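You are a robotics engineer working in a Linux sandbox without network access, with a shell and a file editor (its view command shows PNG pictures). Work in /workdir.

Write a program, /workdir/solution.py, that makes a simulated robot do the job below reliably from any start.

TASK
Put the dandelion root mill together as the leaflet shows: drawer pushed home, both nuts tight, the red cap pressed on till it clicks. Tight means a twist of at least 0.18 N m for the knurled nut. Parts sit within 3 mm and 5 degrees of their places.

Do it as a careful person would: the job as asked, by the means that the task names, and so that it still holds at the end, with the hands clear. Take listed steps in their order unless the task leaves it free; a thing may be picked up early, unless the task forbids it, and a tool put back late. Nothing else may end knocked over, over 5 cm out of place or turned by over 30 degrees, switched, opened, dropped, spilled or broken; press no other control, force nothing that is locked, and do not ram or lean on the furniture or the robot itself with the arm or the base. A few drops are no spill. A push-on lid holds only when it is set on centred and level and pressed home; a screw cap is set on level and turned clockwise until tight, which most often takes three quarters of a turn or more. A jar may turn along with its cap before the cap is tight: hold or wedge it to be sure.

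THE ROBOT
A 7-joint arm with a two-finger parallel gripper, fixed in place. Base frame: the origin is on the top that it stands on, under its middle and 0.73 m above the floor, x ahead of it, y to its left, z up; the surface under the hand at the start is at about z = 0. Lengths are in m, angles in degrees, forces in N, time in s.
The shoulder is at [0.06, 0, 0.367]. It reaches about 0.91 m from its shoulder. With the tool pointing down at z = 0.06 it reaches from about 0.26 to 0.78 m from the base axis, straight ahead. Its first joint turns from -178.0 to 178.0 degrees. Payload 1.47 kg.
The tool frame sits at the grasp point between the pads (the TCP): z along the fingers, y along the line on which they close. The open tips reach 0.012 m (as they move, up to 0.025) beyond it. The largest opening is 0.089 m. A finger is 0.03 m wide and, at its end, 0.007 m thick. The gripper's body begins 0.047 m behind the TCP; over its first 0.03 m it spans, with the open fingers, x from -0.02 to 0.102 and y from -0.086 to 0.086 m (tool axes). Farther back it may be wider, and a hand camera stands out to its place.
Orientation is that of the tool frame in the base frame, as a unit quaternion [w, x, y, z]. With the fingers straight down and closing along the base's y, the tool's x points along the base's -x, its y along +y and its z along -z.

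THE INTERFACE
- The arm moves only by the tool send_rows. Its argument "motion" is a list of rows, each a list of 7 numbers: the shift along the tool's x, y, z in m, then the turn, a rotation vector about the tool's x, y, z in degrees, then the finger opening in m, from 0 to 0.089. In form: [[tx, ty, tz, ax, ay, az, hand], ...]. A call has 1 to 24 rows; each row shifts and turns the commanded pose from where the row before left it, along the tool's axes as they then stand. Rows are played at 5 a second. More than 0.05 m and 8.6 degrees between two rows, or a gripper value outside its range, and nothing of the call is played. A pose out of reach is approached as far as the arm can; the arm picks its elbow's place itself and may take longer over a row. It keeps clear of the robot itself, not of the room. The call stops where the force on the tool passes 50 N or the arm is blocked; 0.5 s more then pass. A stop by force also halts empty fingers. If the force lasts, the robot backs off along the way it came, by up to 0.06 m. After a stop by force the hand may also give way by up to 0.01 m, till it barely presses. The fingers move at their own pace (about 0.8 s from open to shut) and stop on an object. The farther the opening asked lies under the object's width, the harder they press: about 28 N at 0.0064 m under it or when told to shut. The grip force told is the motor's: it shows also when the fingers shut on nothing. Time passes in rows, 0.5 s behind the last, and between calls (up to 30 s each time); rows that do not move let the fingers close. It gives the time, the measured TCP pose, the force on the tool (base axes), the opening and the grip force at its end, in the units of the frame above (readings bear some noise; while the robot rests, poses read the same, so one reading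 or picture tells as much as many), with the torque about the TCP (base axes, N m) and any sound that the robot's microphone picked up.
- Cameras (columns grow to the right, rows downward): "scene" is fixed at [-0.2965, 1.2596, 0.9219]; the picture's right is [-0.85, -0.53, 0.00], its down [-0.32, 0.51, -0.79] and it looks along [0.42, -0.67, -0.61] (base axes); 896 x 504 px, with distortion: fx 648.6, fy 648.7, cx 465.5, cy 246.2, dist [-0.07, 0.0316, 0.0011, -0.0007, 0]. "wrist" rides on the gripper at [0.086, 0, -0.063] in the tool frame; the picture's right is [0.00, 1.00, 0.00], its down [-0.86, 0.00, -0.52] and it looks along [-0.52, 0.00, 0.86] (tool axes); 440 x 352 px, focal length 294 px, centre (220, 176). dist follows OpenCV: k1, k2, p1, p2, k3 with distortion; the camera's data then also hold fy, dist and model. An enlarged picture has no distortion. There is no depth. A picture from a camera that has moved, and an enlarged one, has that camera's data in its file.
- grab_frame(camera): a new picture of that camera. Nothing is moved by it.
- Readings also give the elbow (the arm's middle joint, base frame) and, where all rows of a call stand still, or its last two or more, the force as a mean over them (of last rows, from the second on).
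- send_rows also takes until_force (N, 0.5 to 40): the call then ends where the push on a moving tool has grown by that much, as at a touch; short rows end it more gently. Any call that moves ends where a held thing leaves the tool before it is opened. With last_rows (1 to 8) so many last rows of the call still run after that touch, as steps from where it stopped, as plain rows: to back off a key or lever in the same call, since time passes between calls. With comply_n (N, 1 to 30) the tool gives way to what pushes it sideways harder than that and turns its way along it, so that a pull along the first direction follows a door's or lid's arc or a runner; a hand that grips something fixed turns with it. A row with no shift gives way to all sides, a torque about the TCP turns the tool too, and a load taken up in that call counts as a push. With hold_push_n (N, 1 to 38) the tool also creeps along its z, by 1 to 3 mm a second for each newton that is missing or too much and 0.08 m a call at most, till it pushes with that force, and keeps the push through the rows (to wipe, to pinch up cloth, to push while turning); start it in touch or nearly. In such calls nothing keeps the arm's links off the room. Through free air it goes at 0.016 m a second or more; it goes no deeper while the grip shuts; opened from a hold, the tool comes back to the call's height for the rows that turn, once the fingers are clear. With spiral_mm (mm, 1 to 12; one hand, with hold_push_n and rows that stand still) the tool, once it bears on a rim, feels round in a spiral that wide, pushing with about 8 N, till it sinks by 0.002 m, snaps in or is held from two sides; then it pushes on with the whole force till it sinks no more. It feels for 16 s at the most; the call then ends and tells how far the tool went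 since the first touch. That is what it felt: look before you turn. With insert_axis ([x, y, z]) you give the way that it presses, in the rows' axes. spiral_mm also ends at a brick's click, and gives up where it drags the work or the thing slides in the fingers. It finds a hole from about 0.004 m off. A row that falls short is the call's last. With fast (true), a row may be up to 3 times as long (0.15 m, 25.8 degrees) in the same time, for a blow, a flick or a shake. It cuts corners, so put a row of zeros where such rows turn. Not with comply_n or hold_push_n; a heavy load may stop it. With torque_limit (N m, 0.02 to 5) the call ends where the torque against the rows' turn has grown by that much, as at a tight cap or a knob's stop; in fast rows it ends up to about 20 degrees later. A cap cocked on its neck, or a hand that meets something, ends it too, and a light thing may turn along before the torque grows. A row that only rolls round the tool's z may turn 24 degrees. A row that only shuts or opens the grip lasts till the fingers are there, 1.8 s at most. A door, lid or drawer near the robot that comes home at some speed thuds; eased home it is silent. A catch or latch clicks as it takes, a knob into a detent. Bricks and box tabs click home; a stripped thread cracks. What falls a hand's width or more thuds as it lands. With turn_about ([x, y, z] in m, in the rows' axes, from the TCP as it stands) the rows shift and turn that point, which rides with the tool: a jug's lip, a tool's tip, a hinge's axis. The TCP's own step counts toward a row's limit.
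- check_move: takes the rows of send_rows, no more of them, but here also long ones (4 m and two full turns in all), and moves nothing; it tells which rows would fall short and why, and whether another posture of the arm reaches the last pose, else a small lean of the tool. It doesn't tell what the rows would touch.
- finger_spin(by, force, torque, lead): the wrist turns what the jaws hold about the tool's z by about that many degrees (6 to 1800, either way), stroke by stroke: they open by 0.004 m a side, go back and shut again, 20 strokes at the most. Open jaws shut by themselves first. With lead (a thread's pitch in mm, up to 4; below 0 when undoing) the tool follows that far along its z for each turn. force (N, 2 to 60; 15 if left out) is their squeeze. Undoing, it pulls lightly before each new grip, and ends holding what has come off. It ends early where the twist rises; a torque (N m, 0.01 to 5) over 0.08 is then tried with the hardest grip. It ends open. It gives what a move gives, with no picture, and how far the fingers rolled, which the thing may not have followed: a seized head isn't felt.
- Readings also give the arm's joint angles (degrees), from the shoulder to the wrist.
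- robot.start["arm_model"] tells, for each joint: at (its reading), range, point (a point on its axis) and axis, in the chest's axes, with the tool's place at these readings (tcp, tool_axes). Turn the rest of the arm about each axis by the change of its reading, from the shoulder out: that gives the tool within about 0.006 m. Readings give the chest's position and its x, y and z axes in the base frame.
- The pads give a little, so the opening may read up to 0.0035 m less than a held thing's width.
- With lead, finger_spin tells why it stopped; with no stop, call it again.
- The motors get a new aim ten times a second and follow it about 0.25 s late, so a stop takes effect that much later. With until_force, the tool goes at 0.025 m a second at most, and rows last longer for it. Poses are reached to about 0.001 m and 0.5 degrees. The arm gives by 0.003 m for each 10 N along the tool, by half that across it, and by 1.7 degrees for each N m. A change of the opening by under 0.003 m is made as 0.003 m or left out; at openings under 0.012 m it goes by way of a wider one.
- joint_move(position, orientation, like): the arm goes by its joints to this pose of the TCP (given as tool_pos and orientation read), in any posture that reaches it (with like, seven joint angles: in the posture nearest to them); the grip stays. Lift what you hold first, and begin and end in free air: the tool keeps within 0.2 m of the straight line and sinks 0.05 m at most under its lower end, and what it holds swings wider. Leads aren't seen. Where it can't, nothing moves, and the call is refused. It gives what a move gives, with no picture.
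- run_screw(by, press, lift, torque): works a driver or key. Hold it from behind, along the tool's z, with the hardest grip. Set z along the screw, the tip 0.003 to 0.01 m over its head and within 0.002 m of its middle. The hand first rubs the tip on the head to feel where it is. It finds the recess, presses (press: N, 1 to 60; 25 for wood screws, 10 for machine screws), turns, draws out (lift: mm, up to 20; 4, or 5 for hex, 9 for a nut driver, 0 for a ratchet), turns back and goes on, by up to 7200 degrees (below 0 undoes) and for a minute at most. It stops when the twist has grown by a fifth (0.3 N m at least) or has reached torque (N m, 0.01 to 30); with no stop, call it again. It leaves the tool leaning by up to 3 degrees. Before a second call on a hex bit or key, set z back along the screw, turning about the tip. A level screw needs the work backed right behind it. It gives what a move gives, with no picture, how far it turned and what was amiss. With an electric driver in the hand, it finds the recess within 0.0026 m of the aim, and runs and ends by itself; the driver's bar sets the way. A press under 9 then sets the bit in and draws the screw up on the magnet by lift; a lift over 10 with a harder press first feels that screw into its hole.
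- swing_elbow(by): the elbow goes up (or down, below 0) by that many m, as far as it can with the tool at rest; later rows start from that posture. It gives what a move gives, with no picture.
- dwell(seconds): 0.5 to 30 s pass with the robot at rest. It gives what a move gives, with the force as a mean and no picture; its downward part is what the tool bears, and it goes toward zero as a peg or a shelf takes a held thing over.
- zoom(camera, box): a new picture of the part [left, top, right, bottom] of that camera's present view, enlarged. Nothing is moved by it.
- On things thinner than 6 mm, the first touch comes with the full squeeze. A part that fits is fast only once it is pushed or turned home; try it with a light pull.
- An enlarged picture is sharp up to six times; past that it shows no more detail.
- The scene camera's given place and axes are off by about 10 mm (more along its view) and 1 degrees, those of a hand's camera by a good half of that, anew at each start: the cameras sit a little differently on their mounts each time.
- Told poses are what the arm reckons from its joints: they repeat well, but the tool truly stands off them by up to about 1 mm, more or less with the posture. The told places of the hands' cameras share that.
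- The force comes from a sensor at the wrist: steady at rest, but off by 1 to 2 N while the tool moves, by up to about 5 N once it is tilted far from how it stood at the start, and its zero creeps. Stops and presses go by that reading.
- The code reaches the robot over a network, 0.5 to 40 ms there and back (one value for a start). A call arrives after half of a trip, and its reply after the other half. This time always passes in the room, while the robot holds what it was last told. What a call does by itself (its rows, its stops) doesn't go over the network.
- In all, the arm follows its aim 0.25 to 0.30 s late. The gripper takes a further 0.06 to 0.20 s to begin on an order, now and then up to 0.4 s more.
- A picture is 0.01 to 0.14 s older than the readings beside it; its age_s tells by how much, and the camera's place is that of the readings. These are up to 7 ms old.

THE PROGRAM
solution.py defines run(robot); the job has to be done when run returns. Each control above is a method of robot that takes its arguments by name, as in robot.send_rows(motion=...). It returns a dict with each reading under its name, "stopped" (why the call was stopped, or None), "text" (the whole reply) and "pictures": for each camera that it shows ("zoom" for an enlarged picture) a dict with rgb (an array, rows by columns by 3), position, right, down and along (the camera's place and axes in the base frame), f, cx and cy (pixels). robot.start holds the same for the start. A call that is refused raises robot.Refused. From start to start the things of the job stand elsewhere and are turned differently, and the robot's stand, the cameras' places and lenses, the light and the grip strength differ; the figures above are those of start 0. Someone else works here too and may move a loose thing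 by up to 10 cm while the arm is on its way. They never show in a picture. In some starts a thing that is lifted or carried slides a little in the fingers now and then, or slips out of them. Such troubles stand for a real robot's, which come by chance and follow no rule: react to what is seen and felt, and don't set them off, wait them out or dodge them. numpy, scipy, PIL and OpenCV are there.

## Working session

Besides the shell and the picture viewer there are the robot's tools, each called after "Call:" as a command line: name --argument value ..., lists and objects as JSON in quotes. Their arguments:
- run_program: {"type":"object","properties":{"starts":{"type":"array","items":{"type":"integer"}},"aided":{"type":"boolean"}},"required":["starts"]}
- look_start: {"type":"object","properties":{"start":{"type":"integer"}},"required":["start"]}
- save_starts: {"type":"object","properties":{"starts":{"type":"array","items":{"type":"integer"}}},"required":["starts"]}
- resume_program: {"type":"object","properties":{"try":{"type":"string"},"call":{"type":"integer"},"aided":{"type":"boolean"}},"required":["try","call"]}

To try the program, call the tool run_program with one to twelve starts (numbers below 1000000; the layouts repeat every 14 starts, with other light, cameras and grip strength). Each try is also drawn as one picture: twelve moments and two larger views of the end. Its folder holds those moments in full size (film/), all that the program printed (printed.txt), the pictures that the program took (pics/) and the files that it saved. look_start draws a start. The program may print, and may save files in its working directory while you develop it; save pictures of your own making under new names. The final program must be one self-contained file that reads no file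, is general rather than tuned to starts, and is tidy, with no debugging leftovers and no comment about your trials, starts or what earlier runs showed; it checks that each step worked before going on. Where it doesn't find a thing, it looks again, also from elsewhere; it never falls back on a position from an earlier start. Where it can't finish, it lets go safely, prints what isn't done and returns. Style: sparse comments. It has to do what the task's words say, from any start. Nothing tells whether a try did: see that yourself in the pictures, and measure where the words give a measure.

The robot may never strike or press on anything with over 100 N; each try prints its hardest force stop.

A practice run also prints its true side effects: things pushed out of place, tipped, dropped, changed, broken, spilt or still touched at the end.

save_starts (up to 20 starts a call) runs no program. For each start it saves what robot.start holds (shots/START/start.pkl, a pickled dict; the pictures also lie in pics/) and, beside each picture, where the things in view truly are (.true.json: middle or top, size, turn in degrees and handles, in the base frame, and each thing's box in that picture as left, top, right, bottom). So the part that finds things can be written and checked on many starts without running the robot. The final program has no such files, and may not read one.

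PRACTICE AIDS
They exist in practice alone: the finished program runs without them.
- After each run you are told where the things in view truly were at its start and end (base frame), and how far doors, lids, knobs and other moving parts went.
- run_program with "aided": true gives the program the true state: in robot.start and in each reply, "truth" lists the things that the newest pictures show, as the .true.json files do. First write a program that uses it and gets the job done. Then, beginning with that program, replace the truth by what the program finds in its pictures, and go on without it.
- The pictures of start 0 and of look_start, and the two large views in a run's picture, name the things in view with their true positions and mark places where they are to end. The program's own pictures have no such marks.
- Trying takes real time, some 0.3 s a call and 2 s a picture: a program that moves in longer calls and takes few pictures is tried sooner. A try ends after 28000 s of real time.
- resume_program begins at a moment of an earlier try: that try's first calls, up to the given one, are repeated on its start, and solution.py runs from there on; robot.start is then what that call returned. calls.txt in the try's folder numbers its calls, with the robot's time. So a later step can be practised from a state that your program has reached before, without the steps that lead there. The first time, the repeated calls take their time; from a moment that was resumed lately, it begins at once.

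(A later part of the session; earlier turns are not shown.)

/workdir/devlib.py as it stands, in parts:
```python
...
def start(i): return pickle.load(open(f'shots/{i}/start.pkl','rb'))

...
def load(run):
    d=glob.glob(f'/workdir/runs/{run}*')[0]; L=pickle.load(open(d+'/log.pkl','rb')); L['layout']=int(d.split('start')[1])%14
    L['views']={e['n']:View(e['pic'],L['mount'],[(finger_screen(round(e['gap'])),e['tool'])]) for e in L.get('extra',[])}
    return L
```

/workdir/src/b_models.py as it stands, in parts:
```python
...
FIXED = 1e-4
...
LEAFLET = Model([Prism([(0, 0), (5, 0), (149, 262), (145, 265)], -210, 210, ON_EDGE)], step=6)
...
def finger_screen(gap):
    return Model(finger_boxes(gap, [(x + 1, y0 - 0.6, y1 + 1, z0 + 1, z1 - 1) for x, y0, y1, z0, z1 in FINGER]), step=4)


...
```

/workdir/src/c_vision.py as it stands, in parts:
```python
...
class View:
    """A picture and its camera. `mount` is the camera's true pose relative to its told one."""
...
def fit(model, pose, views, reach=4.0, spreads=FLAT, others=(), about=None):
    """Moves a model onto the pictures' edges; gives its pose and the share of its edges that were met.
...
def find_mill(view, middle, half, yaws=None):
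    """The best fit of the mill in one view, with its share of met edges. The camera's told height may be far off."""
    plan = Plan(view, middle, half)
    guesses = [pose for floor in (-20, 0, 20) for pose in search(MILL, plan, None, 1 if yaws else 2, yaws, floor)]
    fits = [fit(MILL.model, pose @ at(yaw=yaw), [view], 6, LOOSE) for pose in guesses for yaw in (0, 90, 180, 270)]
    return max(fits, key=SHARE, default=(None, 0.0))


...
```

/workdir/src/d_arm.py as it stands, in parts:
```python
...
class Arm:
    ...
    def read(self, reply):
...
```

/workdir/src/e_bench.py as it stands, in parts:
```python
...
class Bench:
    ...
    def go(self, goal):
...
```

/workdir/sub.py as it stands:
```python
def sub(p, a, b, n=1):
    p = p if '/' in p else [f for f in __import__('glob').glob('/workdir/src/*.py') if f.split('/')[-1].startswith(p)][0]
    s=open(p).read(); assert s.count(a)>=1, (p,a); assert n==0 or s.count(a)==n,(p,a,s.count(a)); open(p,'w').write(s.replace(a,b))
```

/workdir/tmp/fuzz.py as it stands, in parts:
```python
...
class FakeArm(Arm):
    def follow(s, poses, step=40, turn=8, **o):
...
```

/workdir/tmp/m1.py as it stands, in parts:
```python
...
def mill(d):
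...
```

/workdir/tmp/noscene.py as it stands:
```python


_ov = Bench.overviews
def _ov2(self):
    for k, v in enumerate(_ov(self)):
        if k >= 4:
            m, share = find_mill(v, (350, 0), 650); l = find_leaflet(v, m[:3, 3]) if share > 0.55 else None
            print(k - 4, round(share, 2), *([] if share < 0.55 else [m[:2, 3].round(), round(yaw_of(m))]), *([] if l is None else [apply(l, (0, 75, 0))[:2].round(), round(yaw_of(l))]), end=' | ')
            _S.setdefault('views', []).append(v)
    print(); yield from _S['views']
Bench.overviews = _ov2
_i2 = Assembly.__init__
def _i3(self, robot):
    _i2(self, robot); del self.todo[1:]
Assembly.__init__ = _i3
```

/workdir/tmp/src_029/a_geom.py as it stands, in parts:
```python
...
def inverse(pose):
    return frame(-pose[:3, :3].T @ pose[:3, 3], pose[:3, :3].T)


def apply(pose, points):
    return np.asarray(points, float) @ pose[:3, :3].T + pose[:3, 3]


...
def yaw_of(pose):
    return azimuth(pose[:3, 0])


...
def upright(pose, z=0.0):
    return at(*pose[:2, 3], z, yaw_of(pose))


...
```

```bash
cd /workdir; cat src/f_hands.py src/g_mill.py | tail -n +331
```

```text
        view = self.picture(SPINDLE_TIP, pose, 8)
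        if view.shows(apply(pose, ring_of(3.5, 113) + ring_of(2, 121)), others).mean() < 0.9:
            return pose
        tip, share = max((fit(SPINDLE_TIP, pose @ at(*off, 0, yaw), [view], 2, (2, 2, FIXED, FIXED, FIXED, 10), others)
                          for yaw in (0, -22, 22, 45) for off in crosswise(1.5)), key=SHARE)
        if share > 0.6:
            self.tip = inverse(mill) @ tip
        return mill @ self.tip

    def height_over(self, seat):
        return (inverse(seat) @ self.arm.pose @ self.hold)[2, 3]

    def strayed(self, seat):
        return np.linalg.norm((inverse(seat) @ self.arm.pose @ self.hold)[:2, 3]) > 4

    def ease(self, zero):
        """Gives way to what pushes the hand."""
        self.arm.dwell()
        push = self.arm.force - zero
        if np.linalg.norm(push) > 2:
            self.arm.move(shifted(self.arm.aim, push * (0.15, 0.15, 0.25)))

    def lower(self, seat, entry, tolerance=3):
        """Lowers the held thing onto its seat, feeling round for the hole wherever it catches on a rim."""
        arm, thing = self.arm, self.held
        arm.move(raised(seat, entry + 4) @ inverse(self.hold), step=4, until_force=5)
        arm.rest()
        zero = arm.force
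        for force in (4, 8, 8, 8, 8, 8):
            height = self.height_over(seat)
            arm.move(raised(arm.aim, -height - 1.5), step=1.2, until_force=force)
            if self.height_over(seat) > max(tolerance, height - 1.5):
                self.check_hold()
                if self.height_over(seat) > tolerance and not self.strayed(seat):
                    arm.feel_round()
            self.ease(zero)
            if self.strayed(seat):
                break
            if self.height_over(seat) < tolerance and self.holding():
                return
        arm.move(raised(arm.aim, entry + 10 - self.height_over(seat)), step=4, until_force=15)
        raise Trouble(f"the {thing.kind.name} didn't go down on its seat")

    def sound(self, seat, entry):
        """Feels for a seat along the line of sight: the camera sees a thing that is held aslant only from the side."""
        along = unit(self.arm.aim[:3, 2] * (1, 1, 0))
        for pose in (shifted(seat, off * along) for off in (0, 3, -3, 6, -6)):
            self.arm.follow([raised(self.arm.aim, 3), raised(pose, entry - 3) @ inverse(self.hold)], step=3, until_force=6)
            self.arm.move(raised(pose, entry - 16) @ inverse(self.hold), step=0.6, until_force=4)
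            if self.height_over(pose) < entry - 13:
                return pose
        return seat

    def measure(self, thing, pose, spreads):
        """A fitted thing's pose in close pictures, or None. Looks from elsewhere while it seems to be off its seat."""
        top, side, seen = apply(pose, thing.model.middle), azimuth(self.arm.pose[:3, 0]), None
        for turn in (None, 70, -70):
            if turn is not None and not self.look_at(top, (200, 260), (0, -15), [side + turn + k for k in (0, -20, 20)]):
                continue
            view, others = self.picture(thing.model, pose, 10), self.surroundings([thing])
            fitted, share = max((fit(thing.model, raised(pose, up), [view], 2.5, spreads, others) for up in (0, -2.5, 2.5, 6)),
                                key=SHARE)
            if share > 0.5:
                seen = fitted
                if apart(seen, pose) < PLAY:
                    break
        return seen

    def confirm(self, thing, pose):
        """Checks in a picture that a thing sits on its seat."""
        seen = self.measure(thing, pose, (1, 1, 1.5, 1, 1.5, 3))
        if seen is None or apart(seen, pose) > PLAY:
            thing.lose(pose[:3, 3])
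            thing.pose = seen
            raise Trouble(f"the {thing.kind.name} isn't on its seat")
        thing.pose, thing.fitted = pose, True

    def stack(self, thing, seat, entry, short=0.0):
        """Sets a thing on a seat that it starts to pass onto at the height `entry` over it."""
        pose = self.line_up(thing, raised(seat, short), entry + 20)
        if thing is self.spindle and lean_of(self.hold) < 140:
            self.lower(self.sound(pose, entry), entry - 20)
        else:
            self.lower(pose, entry)
        self.let_go()
        self.confirm(thing, raised(pose, -short))

    def slide_drawer_in(self):
        """Enters the drawer on a slope, which takes it over low things that lie before the mill."""
        arm, drawer = self.arm, self.drawer
        way = [frame((0, y, 15.2 - 0.123 * (y + 52)), (-7, 0, 0)) for y in (-152, -130, -111)] + [at(0, -88, FOOT + 3)]
        for thing in self.loose[1:]:
            if thing.pose is not None and min(clearance(drawer.model, self.mill.pose @ p, thing.model, thing.pose) for p in way) < 3:
                self.shift(thing)
        mill = self.line_up(drawer, way[0], 40) @ inverse(way[0])
        poses = [mill @ pose @ inverse(self.hold) for pose in way]
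        if not (arm.move(poses[0], step=4, until_force=5) and arm.follow(poses[1:], step=2.5, turn=1.5, until_force=6)):
            arm.move(poses[0], step=8)
            raise Trouble("the drawer caught on its way in")
        arm.move(raised(poses[-1], -4), step=1, until_force=3)
        self.let_go()
        drawer.fitted = True

    def push_drawer_home(self):
        arm, drawer = self.arm, self.drawer
        home = self.mill.pose @ at(0, -50, FOOT)
        inward = home[:3, 1]
        arm.fingers(0)
        for side, reach in ((-90, 15), (0, 7), (180, 7)):
            end = home @ tool_down((0, -27 - reach, 15), side) @ at(z=-tip_depth(0))
            start = shifted(end, -55 * inward)
            if all(arm.chain.solve(pose) is not None and self.room(pose, 0, [drawer]) > 3 for pose in (start, end)):
                break
        self.travel(raised(start, 30))
        if not arm.move(start, step=4, until_force=5):
            raise Trouble("something lies before the drawer")
        zero = arm.force
        arm.move(shifted(end, -6 * inward), step=4, until_force=25)
        for force in (15, 38):
            arm.dwell()
            arm.move(shifted(end, force / 2 * inward), step=1, until_force=float(np.clip(force - (zero - arm.force) @ inward, 2, 40)))
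            arm.dwell()
            if (end - arm.pose)[:3, 3] @ inward < 1.8:
                break
        arm.follow([shifted(end, -15 * inward), raised(shifted(end, -35 * inward), 70)], step=12)
        seen = self.measure(drawer, home, (1, 5, 0.3, 0.3, 0.3, 2))
        if seen is None or apart(seen, home) > PLAY:
            raise Trouble("the drawer isn't home")
        drawer.pose = home

    def fit_bridge(self):
        """Draws the bridge against its studs, away from the crank's side: the crank's weight leans the spindle the other way."""
        pose = self.line_up(self.bridge, at(z=128), 79)
        self.lower(pose, 59)
        self.arm.move(shifted(self.arm.aim, -3 * self.mill.pose[:3, 0]), step=0.4, until_force=5)
        self.let_go()
        self.confirm(self.bridge, shifted(pose, -0.7 * self.mill.pose[:3, 0]))

    def start_nut(self, nut, x):
        """Sets a nut on its stud and gives it the first turns."""
        arm = self.arm
        pose = self.line_up(nut, at(x, 0, NUT_SEAT), 35)
        if 180 - lean_of(self.hold) > 2 or abs(self.hold[0, 3]) > 3.5:
            raise Trouble("the nut has slid in the fingers")
        self.lower(pose, STUD_TOP - NUT_SEAT, 10)
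        self.held = None
        arm.spin(720, TIGHT)
        nut.pose, nut.fitted, self.nut_tools[nut] = pose, True, arm.pose
        if self.nut_height(nut) is None and self.measure(nut, raised(pose, 4), (0.3, 0.3, 5, FIXED, FIXED, FIXED)) is None:
            nut.lose(pose[:3, 3])
            raise Trouble("the nut isn't on its stud")

    def nut_height(self, nut):
        """How far a nut stands over its seat, or None where it isn't seen on its stud."""
        seat = self.measure_mill() @ inverse(self.mill.pose) @ nut.pose
        view, others = self.picture(nut.model, raised(seat, 3), 10), self.surroundings([nut])
        seen, share = max((fit(nut.model, raised(seat, up), [view], 2, (0.3, 0.3, 5, FIXED, FIXED, FIXED), others)
                           for up in (0, 2, 4, 6, 8)), key=SHARE)
        return seen[2, 3] - seat[2, 3] if share > 0.5 else None

    def turn_nut(self, nut, by, twist=TIGHT):
        """Goes back to a nut if need be and turns it; tells whether it came tight."""
        arm, tool = self.arm, self.nut_tools[nut]
        if apart(arm.pose, tool) > 1:
            arm.fingers(38)
            self.travel(raised(tool, 25))
            if not arm.move(tool, step=3, until_force=5):
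                raise Trouble("the fingers didn't get round the nut")
        tight = arm.spin(by, twist)
        self.nut_tools[nut] = raised(arm.pose, max(0.0, NUT_SEAT + 29 - arm.pose[2, 3]))
        return tight

    def run_down(self, nut):
        """Leaves the first nut just short of the bridge: tightened alone it would lever the far end up."""
        for _ in range(8):
            height = self.nut_height(nut)
            if height is not None and height < 1.1:
                return
            if self.turn_nut(nut, 180 if height is None else 360 * min(height - 0.6, 2.4)):
                self.turn_nut(nut, -360)
        raise Trouble("the nut doesn't run down its stud")

    def tighten_nuts(self):
        """Tightens the nuts in turn. Weak fingers slip sooner, so less is asked then, but always more than 0.18 N m."""
        for nut in (self.nuts[1], self.nuts[0], self.nuts[1]):
            if not any(self.turn_nut(nut, 900, twist) for twist in (TIGHT, TIGHT, TIGHT, 0.23, 0.21)):
                raise Trouble("a nut doesn't come tight")
            height = self.nut_height(nut)
            if height is None or height > 2.5:
                self.turn_nut(nut, -360)
                raise Trouble("a nut binds above its seat")
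        self.arm.move(raised(self.arm.aim, 60), step=15)

    def turn_crank(self):
        """Turns the held crank about the spindle till it points to the right, along the bridge."""
        pose = self.arm.aim @ self.hold
        turn = wrap(yaw_of(self.mill.pose) - yaw_of(self.arm.pose @ self.hold))
        self.arm.move(pose @ at(yaw=turn) @ inverse(self.hold), turn=2, torque_limit=0.6)

    def fit_crank(self):
        if self.held is None:
            self.look_at(apply(self.mill.pose @ self.tip, (0, 0, 105)), (170, 220), (0, -15))
            self.measure_tip(self.measure_mill())
        pose = self.line_up(self.crank, at(z=164), 43)
        self.lower(pose, 23)
        self.turn_crank()
        self.let_go()
        self.tip, self.clicks_before_cap = at(*self.tip[:3, 3]), self.arm.clicks
        self.confirm(self.crank, at(*pose[:3, 3], yaw_of(self.mill.pose)) @ DROOP)

    def press_cap(self):
        """Presses the cap with the shut finger tips, ever harder and always straight down, till it clicks."""
        arm = self.arm
        tool = tool_down(apply(self.cap.pose, (0, 0, 17)), azimuth(arm.aim[:3, 0])) @ at(z=-tip_depth(0))
        if arm.clicks == self.clicks_before_cap:
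            arm.fingers(0)
            self.travel(raised(tool, 15))
            zero = arm.force
            arm.move(raised(tool, -3), step=2, until_force=3)
            for _ in range(12):
                push = arm.force - zero
                if arm.clicks > self.clicks_before_cap or push[2] > 41:
                    break
                arm.move(shifted(arm.aim, 0.15 * push * (1, 1, 0) - 2.5 * UP))
            arm.follow([tool, raised(tool, 50)], step=10)
        if arm.clicks == self.clicks_before_cap:
            raise Trouble("the cap didn't click")

    def aim_crank(self):
        """Checks that the crank still points along the bridge, and turns it back where it doesn't."""
        crank = self.crank
        for _ in range(3):
            self.look_at(crank.middle, (230, 280), (-15, 0))
            view, others = self.picture(crank.model, crank.pose, 25), self.surroundings([crank])
            seen, share = max((fit(crank.model, upright(crank.pose, 164) @ at(yaw=yaw) @ DROOP, [view], 3, (1, 1, 1, 1, 2, 10), others)
                               for yaw in range(-42, 43, 6)), key=SHARE)
            if share < 0.4:
                raise Trouble("the crank couldn't be made out")
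            crank.pose = at(*crank.pose[:2, 3], 164, yaw_of(seen))
            if abs(wrap(yaw_of(seen) - yaw_of(self.mill.pose))) < 2:
                return
            option = self.best_grasp(crank, CRANK.grips)
            if option is not None:
                self.travel(self.grasp_pose(crank.pose, *option) @ at(z=-45))
                self.close_on(crank, self.grasp_pose(crank.pose, *option), option[0])
                self.turn_crank()
                self.let_go()
        raise Trouble("the crank doesn't stay in line")

    def recover(self):
        """Empties the hand after a step has gone wrong, and notes where a lost thing fell."""
        arm, thing = self.arm, self.held
        arm.rest()
        if thing is not None and not self.holding():
            self.held = None
            thing.lose(apply(arm.pose @ self.hold, thing.model.middle))
        elif thing is not None and thing.kind is not SPINDLE:
            self.put_aside()
        self.straighten()

    def put_spindle_back(self):
        if self.held is self.spindle:
            for pose in self.seatings(self.spindle, self.hold, self.width, raised(self.holder.pose, 12), 30)[:1]:
                self.travel(raised(pose, 30) @ inverse(self.hold))
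                self.check_hold()
                self.lower(pose, 8)
                self.let_go()

    def withdraw(self):
        self.arm.move(raised(self.arm.aim, max(0.0, 330 - self.arm.aim[2, 3])), step=20)

    def build(self):
        failures = 0
        while self.todo and failures < TRIES:
            try:
                if failures:
                    self.recover()
                self.todo[0][1]()
                del self.todo[0]
                failures = 0
            except Exception as trouble:
                failures += getattr(trouble, "weight", 1)
                print(f"{self.todo[0][0]}: {trouble}")
        for step in (self.recover, self.put_spindle_back) * bool(self.todo) + (self.withdraw,):
            with suppress(Trouble, self.robot.Refused):
                step()
        print("Not done: " + "; ".join(name for name, _ in self.todo) if self.todo else "The mill is put together.")


def run(robot):
    Assembly(robot).build()
```

```bash
cd /workdir; cat > tmp/ed.py <<'EOF'
from sub import sub
sub('c', '''def find_leaflet(view, near):
    """The leaning white board: where the inside of its border is brightest against the outside."""''',
'''def find_leaflet(view, mill):
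    """The white board that leans behind the mill: where the inside of its border is brightest against the outside."""''')
sub('c', '''    ticks = np.arange(-450, 451, 12)
    places = np.array([near + (x, y, 0) for x in ticks for y in ticks if np.hypot(x, y) < 450])
    best = (0.0, None)
    for yaw in range(0, 360, 4):
''', '''    places = apply(upright(mill, mill[2, 3]), [(x, y, 0) for x in range(-480, 481, 10) for y in range(20, 261, 10)])
    best = (0.0, mill)
    for yaw in yaw_of(mill) + np.arange(-24, 25, 3):
''')
sub('c', '''key=lambda b: b[0])
    return fit(LEAFLET, best[1], [view], 15, (30, 30, FIXED, FIXED, FIXED, 10))[0] if best[0] > 0.15 else None
''', '''key=itemgetter(0))
    pose, share = fit(LEAFLET, best[1], [view], 15, (30, 30, FIXED, FIXED, FIXED, 10))
    global DBG; DBG = (best[0], share)
    return pose if best[0] > 0.15 else None
''')
sub('e', "find_leaflet(view, mill[:3, 3])", "find_leaflet(view, mill)")
EOF
./py tmp/ed.py; sed -i 's/find_leaflet(v, m\[:3, 3\])/find_leaflet(v, m)/' tmp/noscene.py
cat > tmp/leaf.py <<'EOF'
exec(open('/workdir/devlib.py').read())
def rep(tag,v):
    m,sh=find_mill(v,(350,0),650)
    if sh<0.5: return print(tag,'mill',round(sh,2))
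    l=find_leaflet(v,m); d=None if l is None else inverse(upright(m))@upright(l)
    print(tag,round(sh,2),round(yaw_of(m)),np.round(DBG,2),*([] if l is None else [d[:2,3].round(),round(yaw_of(d),1)]),flush=True)
if sys.argv[1]=='s':
    for i in range(14): rep(i,View(start(i)['pictures']['scene']))
else:
    for i in (2,5,9,12):
        ex=pickle.load(open(f'/workdir/runs/041_start{i}/log.pkl','rb'))['extra'][:7]
        for k,e in enumerate(ex):
            if (i==5 and 1<=k<=4) or (i!=5 and k>=4): rep((i,k),View(e['pic'],None,[(finger_screen(round(e['gap'])),e['tool'])]))
EOF
(./py tmp/leaf.py s > tmp/l1.txt 2>&1 &) ; ./py tmp/leaf.py w; sleep 20; cat tmp/l1.txt
```

```text
(2, 4) 0.71 0 [0.22 0.64] [317.  94.] 1.5
(2, 5) 0.71 0 [0.26 0.41] [319.  95.] 0.2
(2, 6) 0.65 0 [0.16 0.44] [320.  91.] 1.5
(5, 1) 0.79 -45 [0.11 0.67]
(5, 2) 0.73 -45 [0.24 0.67] [221. 108.] 3.6
(5, 3) 0.73 -45 [0.26 0.64] [221. 106.] 3.7
(5, 4) 0.62 -45 [0.17 0.39] [227. 106.] 1.7
(9, 4) 0.76 0 [0.26 0.43] [273. 132.] -0.2
(9, 5) 0.72 0 [0.28 0.48] [275. 128.] 0.3
(9, 6) 0.77 0 [0.17 0.49] [276. 125.] 0.7
(12, 4) 0.71 0 [0.23 0.62] [320. 117.] 3.4
(12, 5) 0.7 0 [0.28 0.66] [319. 115.] 3.5
(12, 6) 0.67 0 [0.19 0.48] [321. 115.] 3.5
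0 0.73 -89 [0.34 0.61] [368.  94.] 1.3
1 0.69 -45 [0.35 0.61] [297. 130.] 0.2
2 0.65 -1 [0.35 0.59] [319.  95.] 1.1
3 0.65 -1 [0.35 0.64] [345. 101.] 6.0
4 0.73 0 [0.35 0.59] [292. 114.] 4.4
5 0.67 -44 [0.35 0.59] [219. 112.] 3.8
6 0.7 -90 [0.35 0.64] [261. 131.] -1.6
7 0.71 0 [0.35 0.65] [291. 126.] -0.2
8 0.73 0 [0.35 0.65] [303. 111.] 3.8
9 0.68 0 [0.35 0.75] [271. 136.] 1.9
10 0.71 -1 [0.35 0.81] [354. 128.] 4.5
```

```bash
cd /workdir; cat > tmp/ed.py <<'EOF'
from sub import sub
sub('c', '''    pose, share = fit(LEAFLET, best[1], [view], 15, (30, 30, FIXED, FIXED, FIXED, 10))
    global DBG; DBG = (best[0], share)
    return pose if best[0] > 0.15 else None
''', '''    return fit(LEAFLET, best[1], [view], 15, (30, 30, FIXED, FIXED, FIXED, 10))[0] if best[0] > 0.2 else None
''')
sub('e', '''    def go(self, goal):
        arm = self.arm
''', '''    def go(self, goal):
        """Takes the first free route to a pose. Where there is none, it creeps along and stops at a touch."""
        arm = self.arm
''')
sub('e', '''        if not arm.follow(path):
''', '''        if not (arm.follow(path) if free else arm.follow(path, until_force=10)):
''')
EOF
./py tmp/ed.py; cp -r src src_before_tidy; python3 -c "import black" ; python3 -c "import yapf"; python3 -c "import autopep8"; python3 -c "import pyflakes"; awk 'length>120{c++} END{print c}' src/*.py; awk 'length>120{print FILENAME":"FNR": "$0}' src/*.py | sed 's/^src\/\(.\)[a-z_]*.py/\1/'
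```

```text
56
b:48:     def __init__(self, part, lean, period, rightings, yaw=0.0, slope=0.0, model=None, grips=(), colour=None, coloured=None):
b:52:         grid = np.mgrid[tuple(slice(low, high, 2) for low, high in zip(model.cloud.min(0), model.cloud.max(0)))].reshape(3, -1).T
b:55:         spare = [Grip(g.point, g.width, {(side + k) % 360 for side in g.sides for k in (0, 180)}) for g in (*rightings, *grips)]
b:58:         super().__init__(part.name, model, period, (), (colour or part.paint[0], skin[::len(skin) // 20 + 1]), grips, spare,
b:76:         self.point, self.width, self.offset, self.pitches, self.turn = np.array(point, float), width, offset, pitches, turn
b:81:         return [Grip(self.point + UP * up, self.width, self.sides, offset, slack=6) for up in (0, 4) for offset in (0, -10, 10)]
b:86:         return clearance(hand(round(self.opening)), tool, model, hold) > 0.5 > clearance(pads(self.width - 3), tool, model, hold)
b:104:     [Board(k * 37.35, k * 41.6, 0, 89.8, 0, 44, 1.9) for k in (-1, 1)] + [Board(-41.6, 41.6, *y, 0, 44, 1.9) for y in ((-3, 4.3), (85.4, 89.8))]
b:110:     [Grip((0, 87.6, 23), 4.5, (0, 180))] + [Grip((x, y, 23), 4.5, (90, 270)) for x in (-39.5, 39.5) for y in (45, 25, 65)],
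b:124: SPINDLE_TIP = Model([Round(5, 90, 98, rims=(1,), flanks=False), square(7.05, 98, 112.2), Round(2, 112.2, 114, rims=(), flanks=False),
b:134: HOPPER = Kind("hopper", Model([Round(27.2, 0, 12, rims=(0,)), Round(27.2, 12, 28, None, (), 29.85), Round(29.85, 28, 46, rims=(1,))],
b:135:                               [bore(24.35, 0, 12, rims=(0,)), bore(24.35, 12, 28, rims=(), top_radius=26.93), bore(26.93, 28, 46, rims=(1,))]),
b:160: WHOLE_NUT = Model([Round(7.2, 0, 5.3, rims=(0,)), Round(12.7, 5.3, 14.2, rims=(0,)), Round(12.25, 14.2, 15, rims=(1,), flanks=False)], [bore(3.2, 0, 15)], 1.0)
b:161: WHOLE_CAP = Model(CAP.model.solids + [Round(4, 16, 17, rims=(1,), flanks=False)], [bore(2.2, 0, 10, rims=(0,))] * 3, 1.0)
b:162: WHOLE_SPINDLE = Model([Round(3.7, 0, 8, rims=()), Round(12.05, 8, 12, None, (0,), 12.8), Round(12.8, 12, 21, None, (), 11.8),
b:167:     Fall(DRAWER, 90, 360, [Grip(point, width, (180 + 90 * k,), turn=(50 * k, 0, 0)) for k in (-1, 1)], yaw=spin, colour="cherry")
b:181:     Fall(CRANK, 90, 360, [Grip((23, 77.8 * side, 3), 24, (0,), 4)], yaw=90.9 * side, coloured=Model(CRANK.model.solids[:2]))
b:183: Fall(SPINDLE, 95.5, 360, [], model=WHOLE_SPINDLE, grips=[Grip((62, 0, 1.2), 10, (180,), pitches=(-45, -55, -35))], colour="steel")
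b:191: STAND = Model([box(-137, 138, -117, 218, 66, 102), Round(65, 0, 430, at(60)), Round(36, 102, 1100, at(-100, 180))], step=4)
b:200:     return [box(-half, half, *sorted((k * (gap / 2 + y0), k * (gap / 2 + y1))), tip_depth(gap) - z0, tip_depth(gap) - z1)
c:100:         step = -np.linalg.solve(jacobian.T @ (jacobian * w[:, None]) + np.diag(prior), jacobian.T @ (w * base) + prior * x)
c:150:             return np.concatenate([t.errors(mill @ frame(d[:3], d[3:6]), t.view.told @ frame(d[6:9], d[9:])) for t in traces])
c:291:     bands = np.array([[(x + 14 * s * dx) * np.array([1, 0, 0]) + (h + 14 * s * dh) * slant for (x, h), (dx, dh) in border]
d:15:         self.tool = chest @ frame(np.array(model["tcp"]) * 1000, Rotation.from_matrix(np.array(model["tool_axes"]).T).as_matrix())
d:67:         self.clicks += any(line.startswith("heard") and ("click" in line or "snap" in line) for line in self.text.splitlines())
e:92:         tiles = [[self.robot.zoom(camera="wrist", box=[x, y, x + w, y + h])["pictures"]["zoom"] for x in (0, w)] for y in (0, h)]
e:108:         lowest = hand(gap).cloud if hold is None else np.vstack([hand(gap).cloud, apply(self.hold, self.held.model.cloud)])
e:109:         tall = [t.pose[:2, 3] for t in self.things if t.kind is SPINDLE and t.pose is not None and not t.fitted and t is not self.held]
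e:136:         """Untwists the arm where its elbow has wandered. It starts with the upper arm upright, where the hand swings least."""
e:224:         self.fixtures[1:4] = [(BEHIND_LEAFLET, pose), (WALL, self.mill.pose @ at(y=rear)), (OTHERS_WORK, self.mill.pose)]
e:255:         rounds = [] if near is None else [([near], (330, 380)), ([near + heading(a) * 130 for a in (0, 120, 240)], (330, 380))]
e:257:                       [(330, -260), (120, -330), (-130, -300), (-380, -60), (-360, 140), (-80, 170), (260, 20), (440, -80)]):
f:14:         tips = apply(pose, grip.point) + heading(side) * (grip.offset - pitch / 4) + UP * 15 * abs(np.sin(np.radians(pitch)))
f:22:         return min(self.room(pose, gap, [thing, thing.base]) for pose, gap in zip(way, (opening, opening, max(opening, WIDE))))
f:28:             return 4 * abs(option[2]) + 0.2 * abs(wrap(roll - 50 * thing.misses)) + max(0, abs(roll) - 90) + 10 * grips.index(option[0])
f:31:         for option in sorted(((g, side, pitch) for g in grips for side in g.sides for pitch in pitches or g.pitches), key=effort):
f:33:             if self.room(tool, grip.opening, [thing, thing.base]) < best[0] or not grip.fits(thing.model, inverse(tool) @ thing.pose):
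f:79:         if thing.kind is not kind or apart(before, thing.pose) > 8 or abs(wrap(yaw_of(thing.pose) - yaw_of(before))) > 8:
f:121:         """Measures how the held thing sits in the fingers, where it may have slid or turned; tells whether it was made out."""
f:158:         keep_off = self.fixtures + self.taken_spots + self.bodies([thing]) + [(DRAWER_WAY, self.mill.pose)] * (not self.drawer.fitted)
f:186:         spots = (pose for pose in self.free_spots(thing) if self.clear_way(thing, pose @ inverse(self.hold), self.width + SLACK) > 12)
f:213:         """Moves a thing to a free spot, with a leaning hand if need be; where that has no room, its neighbour goes first."""
f:217:             option = self.best_grasp(thing, grips, LEANS) or self.best_grasp(thing, [c for g in grips for c in g.cramped()], LEANS)
f:221:                 movable = [t for t in self.loose if t is not thing and t.pose is not None and t.kind.grips and not t.fitted]
g:17:         self.loose = [self.drawer, self.holder, self.hopper, self.bridge, self.crank, self.burr, *self.nuts, self.collar, self.cap]
g:44:         """The turns of a seat, given in the base frame, that the hand can serve with this hold; the handiest come first."""
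g:59:             return not thing.kind.period or self.seatings(thing, hold @ thing.kind.rest, grip.width, self.mill.pose @ seat, rise)
g:90:             pose = at(*tip[:2, 3], pose[2, 3], yaw_of(pose) + wrap(yaw_of(tip) - yaw_of(pose), 90) * (thing is self.crank))
g:151:             self.arm.follow([raised(self.arm.aim, 3), raised(pose, entry - 3) @ inverse(self.hold)], step=3, until_force=6)
g:161:             if turn is not None and not self.look_at(top, (200, 260), (0, -15), [side + turn + k for k in (0, -20, 20)]):
g:164:             fitted, share = max((fit(thing.model, raised(pose, up), [view], 2.5, spreads, others) for up in (0, -2.5, 2.5, 6)),
g:196:             if thing.pose is not None and min(clearance(drawer.model, self.mill.pose @ p, thing.model, thing.pose) for p in way) < 3:
g:224:             arm.move(shifted(end, force / 2 * inward), step=1, until_force=float(np.clip(force - (zero - arm.force) @ inward, 2, 40)))
g:235:         """Draws the bridge against its studs, away from the crank's side: the crank's weight leans the spindle the other way."""
g:252:         if self.nut_height(nut) is None and self.measure(nut, raised(pose, 4), (0.3, 0.3, 5, FIXED, FIXED, FIXED)) is None:
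g:338:             seen, share = max((fit(crank.model, upright(crank.pose, 164) @ at(yaw=yaw) @ DROOP, [view], 3, (1, 1, 1, 1, 2, 10), others)Traceback (most recent call last):
  File "<string>", line 1, in <module>
    import black
ModuleNotFoundError: No module named 'black'
Traceback (most recent call last):
  File "<string>", line 1, in <module>
    import yapf
ModuleNotFoundError: No module named 'yapf'
Traceback (most recent call last):
  File "<string>", line 1, in <module>
    import autopep8
ModuleNotFoundError: No module named 'autopep8'
Traceback (most recent call last):
  File "<string>", line 1, in <module>
    import pyflakes
ModuleNotFoundError: No module named 'pyflakes'
```

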